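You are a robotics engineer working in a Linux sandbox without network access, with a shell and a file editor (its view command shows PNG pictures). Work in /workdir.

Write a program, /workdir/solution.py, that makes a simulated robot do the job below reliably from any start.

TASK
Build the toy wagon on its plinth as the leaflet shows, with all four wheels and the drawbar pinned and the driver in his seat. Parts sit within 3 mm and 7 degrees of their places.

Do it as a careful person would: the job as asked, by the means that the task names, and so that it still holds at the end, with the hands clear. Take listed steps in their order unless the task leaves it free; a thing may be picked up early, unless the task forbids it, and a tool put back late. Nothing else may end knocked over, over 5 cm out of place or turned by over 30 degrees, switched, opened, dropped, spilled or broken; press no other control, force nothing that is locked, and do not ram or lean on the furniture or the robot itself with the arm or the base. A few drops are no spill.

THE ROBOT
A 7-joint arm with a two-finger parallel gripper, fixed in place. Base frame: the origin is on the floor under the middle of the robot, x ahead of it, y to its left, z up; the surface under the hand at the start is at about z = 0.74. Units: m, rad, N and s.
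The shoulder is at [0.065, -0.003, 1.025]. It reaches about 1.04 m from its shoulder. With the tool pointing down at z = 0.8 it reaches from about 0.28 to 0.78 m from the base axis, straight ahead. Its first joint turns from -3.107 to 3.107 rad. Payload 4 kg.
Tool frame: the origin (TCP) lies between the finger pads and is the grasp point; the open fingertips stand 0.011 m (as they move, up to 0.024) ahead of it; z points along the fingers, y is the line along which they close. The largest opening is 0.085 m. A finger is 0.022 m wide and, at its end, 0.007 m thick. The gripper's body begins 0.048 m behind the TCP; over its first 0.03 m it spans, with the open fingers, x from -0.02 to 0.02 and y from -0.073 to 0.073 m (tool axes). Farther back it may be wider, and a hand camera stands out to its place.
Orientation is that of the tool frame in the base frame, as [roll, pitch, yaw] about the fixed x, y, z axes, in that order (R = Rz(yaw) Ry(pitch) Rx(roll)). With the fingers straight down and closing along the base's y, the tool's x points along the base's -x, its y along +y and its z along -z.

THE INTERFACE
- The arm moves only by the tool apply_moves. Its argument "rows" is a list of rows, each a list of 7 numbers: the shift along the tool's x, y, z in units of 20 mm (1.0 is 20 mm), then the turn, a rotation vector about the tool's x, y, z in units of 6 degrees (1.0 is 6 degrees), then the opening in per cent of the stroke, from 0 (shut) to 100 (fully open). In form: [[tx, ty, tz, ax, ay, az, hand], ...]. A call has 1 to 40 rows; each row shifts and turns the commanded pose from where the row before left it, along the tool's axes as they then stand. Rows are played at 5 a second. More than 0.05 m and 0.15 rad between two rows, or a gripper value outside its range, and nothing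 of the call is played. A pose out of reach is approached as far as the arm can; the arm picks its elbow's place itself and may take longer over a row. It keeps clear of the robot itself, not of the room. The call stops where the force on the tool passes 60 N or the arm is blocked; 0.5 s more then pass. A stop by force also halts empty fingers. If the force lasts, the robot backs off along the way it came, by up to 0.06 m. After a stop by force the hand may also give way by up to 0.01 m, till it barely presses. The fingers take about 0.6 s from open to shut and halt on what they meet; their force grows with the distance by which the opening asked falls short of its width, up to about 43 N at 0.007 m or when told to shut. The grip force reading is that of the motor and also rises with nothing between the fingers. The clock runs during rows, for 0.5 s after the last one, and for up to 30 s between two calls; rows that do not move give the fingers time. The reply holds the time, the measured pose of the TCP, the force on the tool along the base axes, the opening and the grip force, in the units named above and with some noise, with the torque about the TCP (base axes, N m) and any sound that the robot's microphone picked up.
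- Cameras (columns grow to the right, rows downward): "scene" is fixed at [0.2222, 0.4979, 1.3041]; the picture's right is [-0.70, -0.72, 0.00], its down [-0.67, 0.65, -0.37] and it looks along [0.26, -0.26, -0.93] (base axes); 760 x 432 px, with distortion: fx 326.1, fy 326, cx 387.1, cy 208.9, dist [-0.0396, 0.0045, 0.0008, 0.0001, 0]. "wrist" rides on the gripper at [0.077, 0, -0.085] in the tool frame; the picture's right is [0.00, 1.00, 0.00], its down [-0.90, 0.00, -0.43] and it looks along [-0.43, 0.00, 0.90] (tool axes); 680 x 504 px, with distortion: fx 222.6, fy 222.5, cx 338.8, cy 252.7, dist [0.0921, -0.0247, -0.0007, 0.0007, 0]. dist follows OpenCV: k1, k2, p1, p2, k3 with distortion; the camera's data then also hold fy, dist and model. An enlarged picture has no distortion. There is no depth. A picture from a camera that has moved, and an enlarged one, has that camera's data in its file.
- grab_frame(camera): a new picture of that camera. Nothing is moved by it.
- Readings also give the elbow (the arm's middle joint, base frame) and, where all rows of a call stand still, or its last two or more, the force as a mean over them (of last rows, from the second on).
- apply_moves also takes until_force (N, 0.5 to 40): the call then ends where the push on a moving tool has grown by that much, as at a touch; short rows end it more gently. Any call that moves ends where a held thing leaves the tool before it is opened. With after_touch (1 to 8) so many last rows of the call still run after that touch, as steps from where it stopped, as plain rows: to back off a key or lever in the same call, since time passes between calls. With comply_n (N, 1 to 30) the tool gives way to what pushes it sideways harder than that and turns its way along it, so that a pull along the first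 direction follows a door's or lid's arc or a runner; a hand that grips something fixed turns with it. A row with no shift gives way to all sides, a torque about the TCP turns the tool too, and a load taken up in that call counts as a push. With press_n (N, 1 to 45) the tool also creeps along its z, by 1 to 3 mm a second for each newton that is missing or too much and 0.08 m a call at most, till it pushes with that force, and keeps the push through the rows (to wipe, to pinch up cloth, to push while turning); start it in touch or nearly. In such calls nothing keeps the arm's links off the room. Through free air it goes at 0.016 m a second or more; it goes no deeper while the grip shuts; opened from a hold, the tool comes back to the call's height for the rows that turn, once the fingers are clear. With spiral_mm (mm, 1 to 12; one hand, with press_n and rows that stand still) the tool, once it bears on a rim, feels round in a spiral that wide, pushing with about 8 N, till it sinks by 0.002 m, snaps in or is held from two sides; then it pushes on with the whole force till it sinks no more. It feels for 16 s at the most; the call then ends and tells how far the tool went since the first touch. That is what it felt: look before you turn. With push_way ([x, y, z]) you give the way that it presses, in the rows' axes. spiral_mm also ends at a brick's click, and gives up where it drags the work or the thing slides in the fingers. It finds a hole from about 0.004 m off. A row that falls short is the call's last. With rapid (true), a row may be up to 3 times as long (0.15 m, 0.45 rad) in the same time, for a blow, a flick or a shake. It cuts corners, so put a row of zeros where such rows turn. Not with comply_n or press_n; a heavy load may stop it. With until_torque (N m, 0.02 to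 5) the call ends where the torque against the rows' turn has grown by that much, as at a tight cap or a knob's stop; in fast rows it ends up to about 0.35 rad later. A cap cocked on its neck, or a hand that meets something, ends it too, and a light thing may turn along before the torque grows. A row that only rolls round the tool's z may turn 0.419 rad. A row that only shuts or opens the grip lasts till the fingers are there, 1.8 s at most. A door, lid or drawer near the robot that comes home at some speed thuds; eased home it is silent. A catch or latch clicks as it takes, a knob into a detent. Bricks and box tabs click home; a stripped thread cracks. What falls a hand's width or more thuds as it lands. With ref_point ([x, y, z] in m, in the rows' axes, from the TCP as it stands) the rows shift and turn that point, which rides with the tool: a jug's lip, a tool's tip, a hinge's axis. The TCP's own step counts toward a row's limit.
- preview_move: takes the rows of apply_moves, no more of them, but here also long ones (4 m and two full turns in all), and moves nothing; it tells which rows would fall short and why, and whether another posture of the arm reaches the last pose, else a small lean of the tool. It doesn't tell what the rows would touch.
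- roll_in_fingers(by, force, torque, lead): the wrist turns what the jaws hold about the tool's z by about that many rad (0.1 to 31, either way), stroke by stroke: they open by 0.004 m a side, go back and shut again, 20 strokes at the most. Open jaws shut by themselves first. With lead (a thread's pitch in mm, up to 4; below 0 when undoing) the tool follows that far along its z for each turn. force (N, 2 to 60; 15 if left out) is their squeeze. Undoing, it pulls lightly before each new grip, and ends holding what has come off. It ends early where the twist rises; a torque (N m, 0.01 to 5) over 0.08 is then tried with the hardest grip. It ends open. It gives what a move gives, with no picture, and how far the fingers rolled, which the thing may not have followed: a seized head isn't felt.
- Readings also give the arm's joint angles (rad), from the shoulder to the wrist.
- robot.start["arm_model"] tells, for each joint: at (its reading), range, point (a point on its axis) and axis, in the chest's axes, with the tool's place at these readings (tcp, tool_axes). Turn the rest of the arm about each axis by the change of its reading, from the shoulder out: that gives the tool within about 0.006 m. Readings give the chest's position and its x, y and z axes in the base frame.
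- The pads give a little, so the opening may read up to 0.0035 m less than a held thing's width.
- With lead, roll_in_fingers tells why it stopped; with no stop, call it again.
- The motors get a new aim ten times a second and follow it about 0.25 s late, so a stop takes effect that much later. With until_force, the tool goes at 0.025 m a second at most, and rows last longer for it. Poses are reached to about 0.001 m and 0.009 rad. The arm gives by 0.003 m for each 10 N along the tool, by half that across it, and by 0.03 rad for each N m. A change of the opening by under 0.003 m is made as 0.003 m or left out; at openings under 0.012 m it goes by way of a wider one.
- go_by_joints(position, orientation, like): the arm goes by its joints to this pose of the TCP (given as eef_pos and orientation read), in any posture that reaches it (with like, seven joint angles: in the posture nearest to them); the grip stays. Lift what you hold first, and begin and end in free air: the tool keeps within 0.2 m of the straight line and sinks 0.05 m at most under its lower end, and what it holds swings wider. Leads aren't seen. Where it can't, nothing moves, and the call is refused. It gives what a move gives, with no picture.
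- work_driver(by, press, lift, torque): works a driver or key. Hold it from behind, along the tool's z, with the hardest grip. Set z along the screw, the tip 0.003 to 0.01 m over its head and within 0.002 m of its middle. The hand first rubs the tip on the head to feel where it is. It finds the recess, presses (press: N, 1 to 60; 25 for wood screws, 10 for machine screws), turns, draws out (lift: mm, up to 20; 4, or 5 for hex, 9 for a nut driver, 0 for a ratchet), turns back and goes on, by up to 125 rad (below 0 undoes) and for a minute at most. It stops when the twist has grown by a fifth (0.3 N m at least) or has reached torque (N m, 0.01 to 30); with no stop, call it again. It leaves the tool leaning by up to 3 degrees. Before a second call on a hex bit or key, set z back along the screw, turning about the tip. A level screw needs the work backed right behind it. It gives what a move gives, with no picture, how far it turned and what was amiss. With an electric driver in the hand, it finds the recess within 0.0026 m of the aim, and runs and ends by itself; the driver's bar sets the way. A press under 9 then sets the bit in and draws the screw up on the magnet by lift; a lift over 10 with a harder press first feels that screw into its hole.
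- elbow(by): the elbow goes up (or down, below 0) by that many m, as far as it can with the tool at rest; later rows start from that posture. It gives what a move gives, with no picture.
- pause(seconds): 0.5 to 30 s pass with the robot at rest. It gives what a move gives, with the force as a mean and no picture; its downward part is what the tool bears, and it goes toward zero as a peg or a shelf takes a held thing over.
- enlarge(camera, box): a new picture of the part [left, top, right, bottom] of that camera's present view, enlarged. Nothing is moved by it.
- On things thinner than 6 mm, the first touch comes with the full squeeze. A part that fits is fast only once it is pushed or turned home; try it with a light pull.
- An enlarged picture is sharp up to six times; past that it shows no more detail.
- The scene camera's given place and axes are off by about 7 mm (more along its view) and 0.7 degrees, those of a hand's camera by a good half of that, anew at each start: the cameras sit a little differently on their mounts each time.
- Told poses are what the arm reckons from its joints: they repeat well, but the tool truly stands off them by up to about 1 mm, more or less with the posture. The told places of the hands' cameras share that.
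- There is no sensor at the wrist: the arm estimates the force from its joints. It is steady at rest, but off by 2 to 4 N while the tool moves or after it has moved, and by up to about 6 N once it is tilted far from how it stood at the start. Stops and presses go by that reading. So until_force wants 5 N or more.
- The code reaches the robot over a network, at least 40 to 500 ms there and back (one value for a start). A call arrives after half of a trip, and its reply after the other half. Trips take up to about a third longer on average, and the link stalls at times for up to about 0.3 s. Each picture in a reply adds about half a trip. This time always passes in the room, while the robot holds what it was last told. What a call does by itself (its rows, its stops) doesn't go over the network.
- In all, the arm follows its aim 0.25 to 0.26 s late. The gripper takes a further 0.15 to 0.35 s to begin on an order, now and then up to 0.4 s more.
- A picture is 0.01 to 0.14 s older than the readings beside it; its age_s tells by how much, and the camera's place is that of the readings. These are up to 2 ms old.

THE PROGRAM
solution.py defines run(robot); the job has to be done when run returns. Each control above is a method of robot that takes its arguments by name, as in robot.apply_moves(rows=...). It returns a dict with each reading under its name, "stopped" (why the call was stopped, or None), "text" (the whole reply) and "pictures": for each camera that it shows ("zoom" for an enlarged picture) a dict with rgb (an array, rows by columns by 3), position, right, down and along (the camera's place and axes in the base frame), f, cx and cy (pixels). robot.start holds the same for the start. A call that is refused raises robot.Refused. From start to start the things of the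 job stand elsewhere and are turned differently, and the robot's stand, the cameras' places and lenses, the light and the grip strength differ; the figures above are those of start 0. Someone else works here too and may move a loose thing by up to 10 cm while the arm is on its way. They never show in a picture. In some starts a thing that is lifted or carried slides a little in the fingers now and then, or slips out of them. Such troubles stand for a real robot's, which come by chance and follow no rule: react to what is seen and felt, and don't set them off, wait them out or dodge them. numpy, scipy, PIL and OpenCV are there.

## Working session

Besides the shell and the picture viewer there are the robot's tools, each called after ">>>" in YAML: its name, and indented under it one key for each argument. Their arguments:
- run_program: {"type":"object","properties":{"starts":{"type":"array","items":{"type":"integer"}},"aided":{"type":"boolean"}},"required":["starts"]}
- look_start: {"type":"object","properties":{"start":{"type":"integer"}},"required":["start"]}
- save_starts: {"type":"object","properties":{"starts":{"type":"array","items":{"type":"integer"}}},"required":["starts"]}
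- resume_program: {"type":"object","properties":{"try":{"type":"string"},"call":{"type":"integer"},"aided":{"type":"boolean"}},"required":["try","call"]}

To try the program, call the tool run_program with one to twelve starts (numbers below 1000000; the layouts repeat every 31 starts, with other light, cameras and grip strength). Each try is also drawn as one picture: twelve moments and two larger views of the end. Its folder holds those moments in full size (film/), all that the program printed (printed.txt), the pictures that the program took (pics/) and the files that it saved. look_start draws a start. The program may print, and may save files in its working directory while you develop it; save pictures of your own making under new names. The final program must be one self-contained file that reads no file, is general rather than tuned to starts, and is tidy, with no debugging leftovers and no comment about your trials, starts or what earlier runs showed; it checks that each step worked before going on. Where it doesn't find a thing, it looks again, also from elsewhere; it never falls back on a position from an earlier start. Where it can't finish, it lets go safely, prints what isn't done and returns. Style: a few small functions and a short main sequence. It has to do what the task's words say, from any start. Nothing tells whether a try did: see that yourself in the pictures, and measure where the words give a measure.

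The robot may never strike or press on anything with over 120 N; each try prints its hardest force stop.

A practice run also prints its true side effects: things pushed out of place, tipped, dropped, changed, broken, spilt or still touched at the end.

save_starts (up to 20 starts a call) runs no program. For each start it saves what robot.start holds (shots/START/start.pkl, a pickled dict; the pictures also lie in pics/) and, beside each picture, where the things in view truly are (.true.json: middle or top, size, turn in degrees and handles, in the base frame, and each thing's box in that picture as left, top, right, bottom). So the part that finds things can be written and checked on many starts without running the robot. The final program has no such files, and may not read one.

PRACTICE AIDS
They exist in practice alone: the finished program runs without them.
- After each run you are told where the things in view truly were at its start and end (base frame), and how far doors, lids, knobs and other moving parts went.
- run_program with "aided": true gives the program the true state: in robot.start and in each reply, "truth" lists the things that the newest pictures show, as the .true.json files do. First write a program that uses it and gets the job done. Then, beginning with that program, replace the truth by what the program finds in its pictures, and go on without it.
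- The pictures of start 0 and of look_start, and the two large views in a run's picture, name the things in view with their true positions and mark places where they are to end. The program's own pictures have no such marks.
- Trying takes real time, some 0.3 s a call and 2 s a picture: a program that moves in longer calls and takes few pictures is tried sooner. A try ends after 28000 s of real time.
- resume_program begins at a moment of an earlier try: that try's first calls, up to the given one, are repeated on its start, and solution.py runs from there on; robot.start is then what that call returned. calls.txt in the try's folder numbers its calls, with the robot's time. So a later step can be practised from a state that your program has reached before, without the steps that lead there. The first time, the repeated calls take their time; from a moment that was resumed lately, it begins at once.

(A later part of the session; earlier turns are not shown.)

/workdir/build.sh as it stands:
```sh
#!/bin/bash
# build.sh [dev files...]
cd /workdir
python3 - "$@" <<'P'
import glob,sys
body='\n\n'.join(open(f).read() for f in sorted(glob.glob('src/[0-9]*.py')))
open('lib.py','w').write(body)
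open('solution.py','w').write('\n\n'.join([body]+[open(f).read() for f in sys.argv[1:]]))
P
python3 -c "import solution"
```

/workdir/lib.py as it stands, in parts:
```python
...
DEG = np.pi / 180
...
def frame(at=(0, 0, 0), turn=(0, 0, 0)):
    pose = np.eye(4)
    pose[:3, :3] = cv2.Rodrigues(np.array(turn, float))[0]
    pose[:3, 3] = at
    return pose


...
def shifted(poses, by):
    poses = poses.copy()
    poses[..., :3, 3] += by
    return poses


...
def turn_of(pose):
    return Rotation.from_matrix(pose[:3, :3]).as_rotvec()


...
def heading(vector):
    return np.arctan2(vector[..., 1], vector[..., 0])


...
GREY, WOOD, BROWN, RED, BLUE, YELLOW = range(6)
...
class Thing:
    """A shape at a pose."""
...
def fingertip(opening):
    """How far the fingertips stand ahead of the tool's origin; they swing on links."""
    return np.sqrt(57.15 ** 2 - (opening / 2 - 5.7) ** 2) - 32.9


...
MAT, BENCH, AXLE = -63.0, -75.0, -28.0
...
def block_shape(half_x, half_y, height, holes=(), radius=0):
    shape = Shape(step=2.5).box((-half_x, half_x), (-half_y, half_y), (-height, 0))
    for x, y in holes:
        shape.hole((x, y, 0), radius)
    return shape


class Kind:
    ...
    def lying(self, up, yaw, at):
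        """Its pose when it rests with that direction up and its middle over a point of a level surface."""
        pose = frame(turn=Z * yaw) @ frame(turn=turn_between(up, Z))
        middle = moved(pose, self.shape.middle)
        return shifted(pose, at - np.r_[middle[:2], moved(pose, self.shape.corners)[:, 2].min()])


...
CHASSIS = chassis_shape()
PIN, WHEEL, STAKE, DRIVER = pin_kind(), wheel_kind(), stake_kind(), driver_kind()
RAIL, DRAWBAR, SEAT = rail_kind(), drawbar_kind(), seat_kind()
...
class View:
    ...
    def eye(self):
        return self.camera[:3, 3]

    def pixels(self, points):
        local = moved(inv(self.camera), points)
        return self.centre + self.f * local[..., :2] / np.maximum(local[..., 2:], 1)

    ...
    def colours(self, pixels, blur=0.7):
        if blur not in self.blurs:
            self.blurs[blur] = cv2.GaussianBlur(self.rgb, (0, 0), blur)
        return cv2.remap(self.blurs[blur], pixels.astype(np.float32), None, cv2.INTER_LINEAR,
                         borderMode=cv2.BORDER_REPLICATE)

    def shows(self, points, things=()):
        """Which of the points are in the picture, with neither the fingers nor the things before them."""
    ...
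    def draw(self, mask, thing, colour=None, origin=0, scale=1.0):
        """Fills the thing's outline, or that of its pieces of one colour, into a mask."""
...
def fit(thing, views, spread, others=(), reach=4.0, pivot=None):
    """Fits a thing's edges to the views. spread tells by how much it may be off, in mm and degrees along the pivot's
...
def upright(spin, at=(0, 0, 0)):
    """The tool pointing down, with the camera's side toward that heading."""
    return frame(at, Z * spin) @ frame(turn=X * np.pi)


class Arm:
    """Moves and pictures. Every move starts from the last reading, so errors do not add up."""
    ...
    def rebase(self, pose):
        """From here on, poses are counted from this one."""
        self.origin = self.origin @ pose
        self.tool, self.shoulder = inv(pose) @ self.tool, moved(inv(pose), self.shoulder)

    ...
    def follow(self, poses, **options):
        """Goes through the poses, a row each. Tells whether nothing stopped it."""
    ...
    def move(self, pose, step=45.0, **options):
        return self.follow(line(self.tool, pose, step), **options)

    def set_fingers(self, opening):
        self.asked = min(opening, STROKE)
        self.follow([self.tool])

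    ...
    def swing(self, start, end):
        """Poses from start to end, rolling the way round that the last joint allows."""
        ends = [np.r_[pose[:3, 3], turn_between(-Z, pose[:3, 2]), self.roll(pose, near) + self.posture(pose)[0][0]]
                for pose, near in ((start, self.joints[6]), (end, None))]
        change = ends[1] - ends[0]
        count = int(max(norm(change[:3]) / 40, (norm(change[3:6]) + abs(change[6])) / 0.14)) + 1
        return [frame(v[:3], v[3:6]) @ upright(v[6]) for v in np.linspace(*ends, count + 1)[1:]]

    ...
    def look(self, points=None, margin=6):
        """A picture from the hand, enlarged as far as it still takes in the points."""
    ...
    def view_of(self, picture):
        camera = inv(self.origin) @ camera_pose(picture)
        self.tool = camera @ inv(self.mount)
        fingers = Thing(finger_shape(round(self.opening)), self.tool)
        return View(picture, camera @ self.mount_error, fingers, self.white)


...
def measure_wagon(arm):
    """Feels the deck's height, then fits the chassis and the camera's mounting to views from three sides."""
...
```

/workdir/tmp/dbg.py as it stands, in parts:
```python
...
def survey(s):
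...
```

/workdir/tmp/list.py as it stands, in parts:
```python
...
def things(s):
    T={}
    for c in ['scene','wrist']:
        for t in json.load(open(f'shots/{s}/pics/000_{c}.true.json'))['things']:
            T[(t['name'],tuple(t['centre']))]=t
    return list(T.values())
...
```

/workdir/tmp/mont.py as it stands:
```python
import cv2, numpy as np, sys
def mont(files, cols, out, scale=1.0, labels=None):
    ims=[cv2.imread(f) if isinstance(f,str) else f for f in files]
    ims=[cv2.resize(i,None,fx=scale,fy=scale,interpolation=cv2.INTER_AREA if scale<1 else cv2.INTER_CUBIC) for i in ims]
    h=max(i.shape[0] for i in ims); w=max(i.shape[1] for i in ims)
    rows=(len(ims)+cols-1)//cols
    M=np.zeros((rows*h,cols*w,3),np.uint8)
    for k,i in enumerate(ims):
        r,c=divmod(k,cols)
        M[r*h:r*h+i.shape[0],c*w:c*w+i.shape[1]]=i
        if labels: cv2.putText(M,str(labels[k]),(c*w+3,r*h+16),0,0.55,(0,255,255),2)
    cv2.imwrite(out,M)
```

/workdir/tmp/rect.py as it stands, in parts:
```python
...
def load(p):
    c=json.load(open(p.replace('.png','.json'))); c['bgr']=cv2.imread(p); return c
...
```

View /workdir/tmp/a.png

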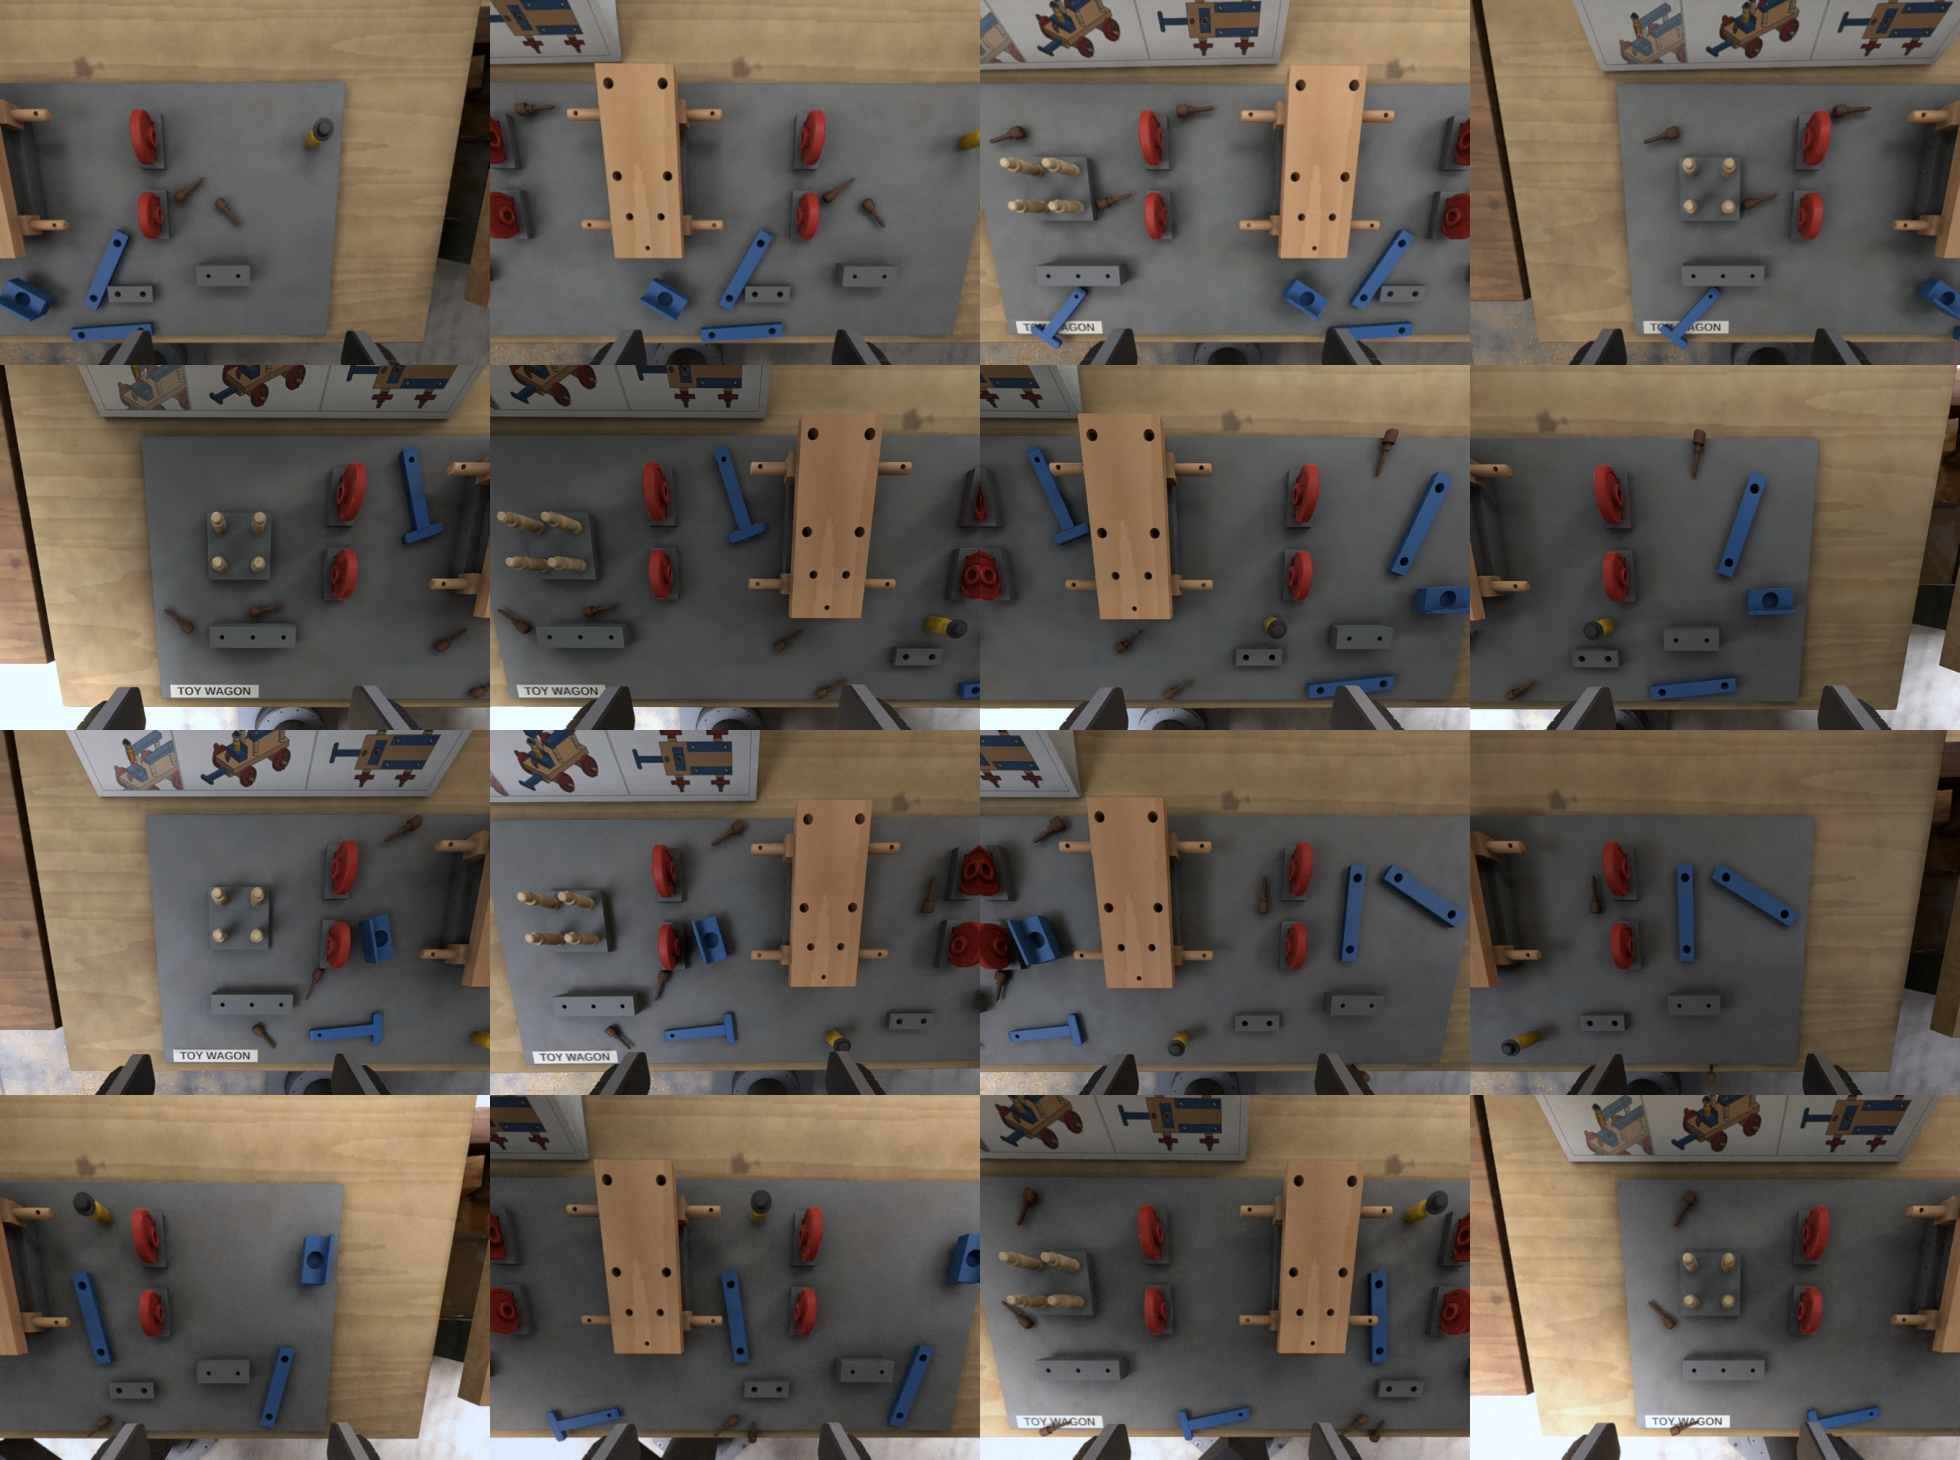

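```bash
cd /workdir && cat > tmp/t3.py <<'E'
import sys; sys.path.insert(0,'tmp')
from dbg import *
def stats(n,px):
    px=np.vstack(px); L=np.log(px+5); w=L[:,0]-L[:,1]; g=L[:,1]-L[:,2]
    return f"{n} w{np.percentile(w,[5,50,95]).round(2)} g{np.percentile(g,[5,50,95]).round(2)} v{np.percentile(px.mean(1),[5,50,95]).round().astype(int)}"
for s in (0,1,3,11,14,23):
    d,V,T=survey(s); Wy=heading(d['W'][:3,0])
    out={}
    for n,c,t in T:
        k={'linchpin':PIN,'wheel':WHEEL,'rail':RAIL,'stake':STAKE,'driver':DRIVER}.get(n.split()[-1])
        if k is None: continue
        yaw=t['yaw']*DEG-Wy
        cands=[]
        if k is PIN:
            if t['tilt']!=90: continue
            cands=[k.lying(X,yaw+j*np.pi/2,np.r_[c[:2],MAT]) for j in range(4)]
        elif k is WHEEL: cands=[frame(c,X*np.pi/2)]
        elif k is RAIL: cands=[frame(c,Z*(yaw+j*np.pi/2)) for j in range(2)]
        elif t['tilt']==0: cands=[frame(c-k.shape.middle)]
        if not cands: continue
        p,sc=max((fit(Thing(k.shape,p),V,(3,3,1,1,1,5),[Thing(CHASSIS,frame())]) for p in cands),key=lambda a:a[1])
        out.setdefault('sc',[]).append(k.name[0]+'%d'%(sc*100))
        if sc<0.5: continue
        for v in V:
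            m=cv2.erode(v.draw(np.zeros(v.rgb.shape[:2],np.uint8),Thing(k.shape,p),k.colour),np.ones((3,3),np.uint8))
            if k is DRIVER: m&=1-v.draw(0*m,Thing(k.shape,p),GREY)
            out.setdefault(k.name,[]).append(cv2.GaussianBlur(v.rgb,(0,0),0.7)[m>0])
    for n,P in (('bench',[(x,y,BENCH) for x in range(-240,200,7) for y in (-470,-490,470,490)]),('mat',[(x,y,MAT) for x in range(-220,100,5) for y in (-130,130,240,-240,400,-400)]),('deck',[(x,0,0) for x in range(-80,90,2)])):
        P=np.array(P,float)
        for v in V:
            q=P[v.shows(P)]
            if len(q): out.setdefault(n,[]).append(v.colours(v.pixels(q)[None])[0])
    print(s,' '.join(out.pop('sc')))
    for n in out: print('   ',stats(n,out[n]))
E
python3 tmp/t3.py
```

```text
0 l95 l87 l91 l87 l82 w88 w83 w87 w84 s80 s83 s78 s76 s97 s94
    linchpin w[0.2  0.27 0.34] g[0.14 0.2  0.28] v[29 54 69]
    wheel w[0.69 1.03 1.19] g[0.05 0.17 0.29] v[28 48 91]
    stake w[0.11 0.15 0.2 ] g[0.17 0.25 0.33] v[ 61 101 166]
    side rail w[-0.54 -0.39 -0.04] g[-0.44 -0.39 -0.09] v[ 32  90 101]
    bench w[0.14 0.17 0.19] g[0.27 0.28 0.3 ] v[102 121 137]
    mat w[-0.04 -0.    0.02] g[-0.05  0.01  0.03] v[ 65  97 115]
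    deck w[0.21 0.23 0.25] g[0.27 0.29 0.31] v[131 143 155]
1 l74 l68 l70 w69 w71 w64 w66 s54 s76 l82 l84 s65 s75 s64 s77
    linchpin w[0.21 0.32 0.39] g[0.11 0.23 0.34] v[18 32 62]
    wheel w[0.74 1.08 1.35] g[0.04 0.18 0.34] v[15 33 64]
    side rail w[-0.52 -0.37 -0.07] g[-0.49 -0.41 -0.15] v[11 62 88]
    stake w[0.12 0.19 0.25] g[0.16 0.27 0.38] v[ 38  67 110]
    bench w[0.04 0.17 0.2 ] g[0.   0.21 0.25] v[ 82 113 160]
    mat w[-0.4   0.01  0.03] g[-0.44 -0.02  0.02] v[ 44  61 108]
    deck w[0.26 0.28 0.3 ] g[0.27 0.3  0.33] v[79 87 95]
3 l80 l59 l70 l63 w72 w69 w64 w66 s62 s77 s67 s78 s73 s87
    linchpin w[0.16 0.28 0.34] g[0.12 0.23 0.33] v[24 41 56]
    wheel w[0.51 1.01 1.25] g[0.05 0.17 0.31] v[21 42 75]
    stake w[0.1  0.17 0.22] g[0.18 0.27 0.38] v[ 43  75 126]
    side rail w[-0.53 -0.44 -0.2 ] g[-0.46 -0.4  -0.24] v[24 70 88]
    bench w[0.04 0.16 0.19] g[0.07 0.28 0.32] v[ 74 108 159]
    mat w[-0.03 -0.01  0.01] g[-0.02  0.01  0.03] v[49 70 91]
    deck w[0.23 0.26 0.27] g[0.28 0.31 0.33] v[ 97 107 120]
11 l93 l85 l69 w77 w78 w66 w66 s67 s78 s72 s75 s84 s86
    linchpin w[0.22 0.31 0.4 ] g[0.15 0.26 0.4 ] v[17 39 66]
    wheel w[0.68 1.06 1.3 ] g[0.06 0.19 0.35] v[20 40 75]
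    stake w[0.11 0.17 0.23] g[0.18 0.27 0.36] v[ 49  80 130]
    side rail w[-0.58 -0.46 -0.29] g[-0.47 -0.41 -0.32] v[18 64 70]
    bench w[0.05 0.16 0.2 ] g[0.08 0.27 0.31] v[ 86 142 205]
    mat w[-0.04  0.01  0.04] g[-0.07  0.01  0.04] v[ 50  68 130]
    deck w[0.23 0.26 0.28] g[0.29 0.32 0.35] v[ 99 105 117]
14 l92 l90 l96 l93 w88 w88 w88 w86 s77 s77 s81 s80 s91 s98
    linchpin w[0.19 0.28 0.35] g[0.13 0.2  0.31] v[30 59 77]
    wheel w[0.75 1.04 1.23] g[0.05 0.17 0.31] v[ 28  53 100]
    stake w[0.11 0.16 0.22] g[0.17 0.25 0.37] v[ 58 105 173]
    side rail w[-0.58 -0.41  0.23] g[-0.45 -0.39  0.27] v[ 37  91 147]
    bench w[0.05 0.16 0.18] g[0.04 0.28 0.31] v[116 133 146]
    mat w[-0.08  0.01  0.03] g[-0.14  0.01  0.04] v[ 73 108 122]
    deck w[0.21 0.23 0.25] g[0.25 0.28 0.31] v[142 154 164]
23 l92 l84 l87 l84 w80 w80 w76 w82 s78 s75 s81 s72 s86 s40
    linchpin w[0.01 0.26 0.31] g[-0.04  0.18  0.28] v[28 58 86]
    wheel w[0.64 1.03 1.21] g[0.03 0.16 0.28] v[25 50 90]
    stake w[0.1  0.16 0.23] g[0.15 0.25 0.36] v[ 59  91 182]
    side rail w[-0.58 -0.32 -0.22] g[-0.47 -0.37 -0.31] v[ 34  97 106]
    bench w[0.03 0.16 0.18] g[0.01 0.26 0.28] v[103 126 173]
    mat w[-0.02  0.    0.02] g[-0.03 -0.01  0.01] v[ 75 103 136]
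    deck w[0.21 0.23 0.25] g[0.24 0.28 0.3 ] v[133 141 152]
```

```bash
cd /workdir && cat > tmp/t4.py <<'E'
import sys; sys.path.insert(0,'tmp')
from dbg import *
class R: pass
for s in (0,1,3,4,11,14,16,23):
    d,V,T=survey(s)
    r=R(); r.start=d['start']; arm=Arm(r); arm.rebase(d['W']); arm.white=d['white']; arm.mount_error=d['err']
    C=[arm.view_of(c['pictures']['zoom']) for c in d['cal'][-4:]]
    print(s, d['err'][:3,3].round(1))
    for v in C+V[1:3]:
        p,sc=fit(Thing(CHASSIS,frame()),[v],(3,3,3,0.01,0.01,1),pivot=frame())
        print('    ',v.eye.round(0),p[:3,3],round(turn_of(p)[2]/DEG,2),round(sc,2))
E
python3 tmp/t4.py
```

```text
0 [-0.9 -1.4  2.3]
     [-32.  78. 278.] [ 0.08 -0.05 -0.18] 0.01 0.96
     [-30.  78. 138.] [-0.09  0.05  0.05] -0.03 0.98
     [ 48.   1. 138.] [-0.02 -0.12 -0.  ] -0.03 0.94
     [-28. -78. 139.] [0.09 0.01 0.02] 0.02 0.99
     [ -51. -102.  312.] [-0.1   0.94 -0.44] -0.01 0.96
     [-50. 107. 313.] [-0.02  0.01 -0.86] 0.02 0.95
1 [-1.1 -0.2 -9.3]
     [-35.  83. 273.] [ 0.01 -0.07 -0.15] -0.03 0.99
     [-30.  78. 148.] [ 0.05 -0.03 -0.04] -0.0 0.99
     [ 53.  -3. 150.] [0.17 0.12 0.34] -0.0 0.99
     [-29. -85. 149.] [-0.1  -0.03 -0.03] 0.05 0.98
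     [ -51. -104.  323.] [-0.69  0.46 -0.73] 0.0 0.94
     [-51. 107. 324.] [0.53 0.22 0.19] -0.01 0.95
3 [-0.4  4.7 11.3]
     [-22. -67. 279.] [-0.04  0.01 -0.18] -0.04 0.98
     [-28. -79. 133.] [ 0.01  0.03 -0.  ] -0.0 0.99
     [ 39.  -9. 132.] [-0.08 -0.1   0.2 ] 0.01 0.98
     [-31.  59. 132.] [-0.08  0.01 -0.08] 0.01 0.99
     [-59. 106. 305.] [ 0.49 -0.36 -0.51] 0.08 0.96
     [ -58. -102.  306.] [-0.85  0.54 -0.79] -0.07 0.96
4 [ 2.1  0.9 -4.4]
     [-31. -75. 276.] [ 0.01  0.1  -0.11] 0.01 0.95
     [-28. -76. 145.] [-0.05 -0.1   0.12] 0.01 0.99
     [ 50.   1. 145.] [0.05 0.08 0.13] -0.02 0.98
     [-26.  81. 145.] [-0.   -0.08 -0.24] -0.0 0.98
     [-53. 104. 322.] [ 0.2   0.65 -0.36] -0.02 0.96
     [ -50. -107.  320.] [0.66 0.72 0.36] 0.04 0.93
11 [ 6.3 -0.9 -4.8]
     [-28.  73. 274.] [ 0.06 -0.06 -0.11] -0.01 0.98
     [-32.  78. 145.] [-0.05  0.13  0.16] -0.01 0.99
     [ 42.  -8. 146.] [ 0.03 -0.03 -0.02] -0.01 0.98
     [-42. -83. 145.] [ 0.07 -0.    0.02] 0.04 0.99
     [ -50. -110.  319.] [ 0.13  0.56 -0.04] 0.06 0.95
     [-50. 100. 320.] [1.68 0.43 0.04] -0.04 0.93
14 [ 1.1  1.7 -0.9]
     [-32.  77. 274.] [ 0.16 -0.06 -0.2 ] -0.01 0.97
     [-30.  78. 142.] [-0.05  0.01 -0.13] -0.08 0.99
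     [ 45.   1. 142.] [ 0.07 -0.11  0.1 ] -0.01 0.96
     [-33. -74. 143.] [ 0.12 -0.03  0.14] 0.05 0.99
     [ -54. -105.  317.] [ 0.05  0.26 -0.52] 0.03 0.97
     [-55. 104. 316.] [ 0.42  0.2  -0.29] -0.04 0.96
16 [ 1.7  2.5 -7.8]
     [-32.  79. 281.] [-0.02 -0.05 -0.2 ] 0.03 0.95
     [-28.  77. 149.] [-0.08  0.    0.  ] 0.02 0.99
     [ 50.  -2. 148.] [-0.    0.03  0.  ] -0.01 0.98
     [-31. -79. 149.] [-0.1   0.    0.04] -0.04 0.99
     [ -53. -106.  323.] [-1.31  1.25 -1.16] -0.03 0.96
     [-51. 104. 324.] [ 0.91  0.5  -0.5 ] -0.0 0.95
23 [1.8 2.4 3.5]
     [-34.  75. 274.] [-0.1  -0.06 -0.18] 0.05 0.94
     [-33.  76. 139.] [-0.04  0.02  0.09] 0.05 0.98
     [ 40.   2. 139.] [0.12 0.05 0.16] -0.01 0.96
     [-34. -72. 139.] [-0.1   0.07 -0.22] -0.06 1.0
     [ -54. -106.  313.] [ 0.1  -0.05 -0.89] -0.06 0.92
     [-57. 104. 313.] [-1.11 -0.96 -0.76] 0.02 0.95
```

```bash
cd /workdir && python3 - <<'E'
import sys,json,collections; sys.path.insert(0,'tmp')
from list import things
c=collections.Counter()
for s in range(31):
    for t in things(s):
        c[t['name']]+=1
        if 'chassis' in t['name']: print(s,t)
print(c)
print(json.load(open('shots/28/pics/000_wrist.true.json')).keys())
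E
python3 - <<'E'
import sys; sys.path.insert(0,'/workdir/tmp')
from dbg import *
F=dict(pin3=(block_shape(13.6,55.5,29,[(0,-40),(0,0),(0,40)],3.1),(-130.5,305,-34)),pin2=(block_shape(13.6,35.5,29,[(0,-20),(0,20)],3.1),(-130.5,-285,-34)),
 seat=(block_shape(12,29,12,[(0,-18),(0,18)],4.5),(-160,-154,-51)),stake=(block_shape(39,39,14),(-18,322.5,-49)),
 **{f'st{x}{y}':(block_shape(32,16,12),(x,y,-51)) for x in(-50.5,39.5) for y in(195,-195)})
R={k:[] for k in F}
for s in (0,1,3,4,11,14,16,23):
    d,V,T=survey(s)
    O=[Thing(WHEEL.shape,frame(c,X*np.pi/2)) for n,c,t in T if 'wheel' in n]+[Thing(STAKE.shape,frame(c-Z*34)) for n,c,t in T if 'stake' in n]
    for k,(sh,at) in F.items():
        p,sc=fit(Thing(sh,frame(at)),V,(3,3,3,.01,.01,1),O)
        R[k].append(np.r_[p[:3,3],sc])
for k in R: print(k,np.median(R[k],0),np.std(R[k],0),np.min(R[k],0)[3])
E
```

```text
28 {'name': 'wagon chassis', 'centre': [0.412, 0.427, 0.795], 'size': [0.176, 0.2, 0.04], 'yaw': -44.0, 'tilt': 0, 'foot_top_z': [0.775, 0.815], 'box': [471, 114, 627, 257]}
Counter({'wooden linchpin': 132, 'wagon wheel': 124, 'turned stake': 119, 'side rail': 62, 'drawbar': 31, 'wagon seat': 16, 'toy driver': 6, 'wagon chassis': 1})
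dict_keys(['time_s', 'things'])
pin3 [-129.42  305.34  -33.72    0.81] [0.79 0.56 0.61 0.1 ] 0.5674603174603174
pin2 [-130.5  -284.6   -33.78    0.79] [0.69 0.34 0.83 0.09] 0.618421052631579
seat [-160.53 -151.89  -51.77    0.51] [0.37 0.36 1.29 0.11] 0.41228070175438597
stake [-17.08 322.66 -48.12   0.78] [0.81 0.54 0.27 0.1 ] 0.635036496350365
st-50.5195 [-50.37 195.44 -50.74   0.59] [0.95 0.52 0.63 0.12] 0.48161764705882354
st-50.5-195 [ -50.14 -194.72  -50.89    0.73] [0.38 0.38 0.64 0.09] 0.5846774193548387
st39.5195 [ 40.76 195.51 -51.1    0.7 ] [1.09 0.6  0.5  0.1 ] 0.6459854014598541
st39.5-195 [  39.99 -194.72  -50.67    0.86] [0.61 0.39 0.46 0.07] 0.7162629757785467
```

```bash
cd /workdir && cat > src/dev_push.py <<'E'
def run(robot):
    arm = Arm(robot)
    measure_wagon(arm)
    def where():
        v=arm.look(CHASSIS.corners,15)
        p,s=fit(Thing(CHASSIS,frame()),[v],(10,10,1,.1,.1,5),reach=10,pivot=frame()); print('chassis',p[:3,3].round(1),(turn_of(p)/DEG).round(1),round(s,2))
    for at,d in (((60,-58,0),Y),((-118,0,0),X)):
        p=upright(np.pi/2*np.sign(arm.tool[1,0]) if d is Y else 0,np.array(at)+Z*70)
        arm.asked=0
        arm.follow(arm.swing(arm.tool,p)+[p])
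        arm.move(shifted(p,Z*(-70+fingertip(0)-9)),20)
        ok=arm.move(shifted(arm.tool,d*15),1,until_force=10)
        print(ok,arm.tool[:3,3].round(1),arm.force.round(1))
        arm.move(shifted(arm.tool,-d*4))
        arm.move(p); arm.set_fingers(85); where()
E
./build.sh src/dev_push.py
```

```text
(no output)
```

>>> run_program:
  starts: [28]
  aided: true

```text
start 28: the program ran to its end; ended at 44 s after 26 calls; force stops 0; side effects: none; picture: runs/011_start28/film.png
truly, at the start (base frame, m): wooden linchpin middle [0.316, 0.502, 0.759], turned -105.0 degrees; wooden linchpin middle [0.719, 0.206, 0.759], turned -160.0 degrees; wooden linchpin middle [0.662, 0.157, 0.759], turned -128.0 degrees; wagon wheel middle [0.237, 0.526, 0.783], turned 46.0 degrees; wagon wheel middle [0.299, 0.59, 0.783], turned 46.0 degrees; wagon wheel middle [0.517, 0.255, 0.783], turned 46.0 degrees; wagon wheel middle [0.58, 0.319, 0.783], turned 46.0 degrees; turned stake middle [0.137, 0.638, 0.789], turned -44.0 degrees; turned stake middle [0.169, 0.607, 0.789], turned -44.0 degrees; turned stake middle [0.2, 0.639, 0.789], turned -44.0 degrees; side rail middle [0.629, 0.264, 0.757], turned 168.0 degrees; side rail middle [0.533, 0.043, 0.757], turned 48.0 degrees; drawbar middle [0.28, 0.31, 0.757], turned 158.0 degrees; wagon seat middle [0.414, 0.149, 0.773], turned 169.0 degrees; toy driver middle [0.358, 0.263, 0.778], turned 96.0 degrees; wagon chassis middle [0.412, 0.427, 0.795], turned -44.0 degrees
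truly, at the end (base frame, m): wooden linchpin middle [0.316, 0.499, 0.759], turned -105.0 degrees; wagon wheel middle [0.237, 0.526, 0.783], turned 46.0 degrees; wagon wheel middle [0.299, 0.591, 0.783], turned 46.0 degrees; wagon wheel middle [0.517, 0.255, 0.783], turned 46.0 degrees; wagon wheel middle [0.58, 0.319, 0.783], turned 46.0 degrees; turned stake middle [0.137, 0.638, 0.789], turned -44.0 degrees; turned stake middle [0.169, 0.607, 0.789], turned -44.0 degrees; side rail middle [0.629, 0.264, 0.757], turned 168.0 degrees; side rail middle [0.533, 0.043, 0.757], turned 48.0 degrees; drawbar middle [0.28, 0.31, 0.757], turned 158.0 degrees; wagon seat middle [0.414, 0.149, 0.773], turned 169.0 degrees; toy driver middle [0.358, 0.263, 0.778], turned 96.0 degrees; wagon chassis middle [0.412, 0.428, 0.795], turned -44.0 degrees; grey jig board middle [0.371, 0.384, 0.765], turned -44.0 degrees; toy wagon leaflet middle [0.363, 0.793, 0.873], turned -44.0 degrees
True [ 60.6 -50.4  14.9] [ 0.4 -7.5 -0.6]
chassis [-0.5  0.2  0. ] [ 0.  -0.1 -0.1] 0.99
False [-110.6    0.3   15.3] [-0.  -0.6 -0.2]
chassis [ 0.6  0.3 -0.1] [ 0.  0. -0.] 0.98
```

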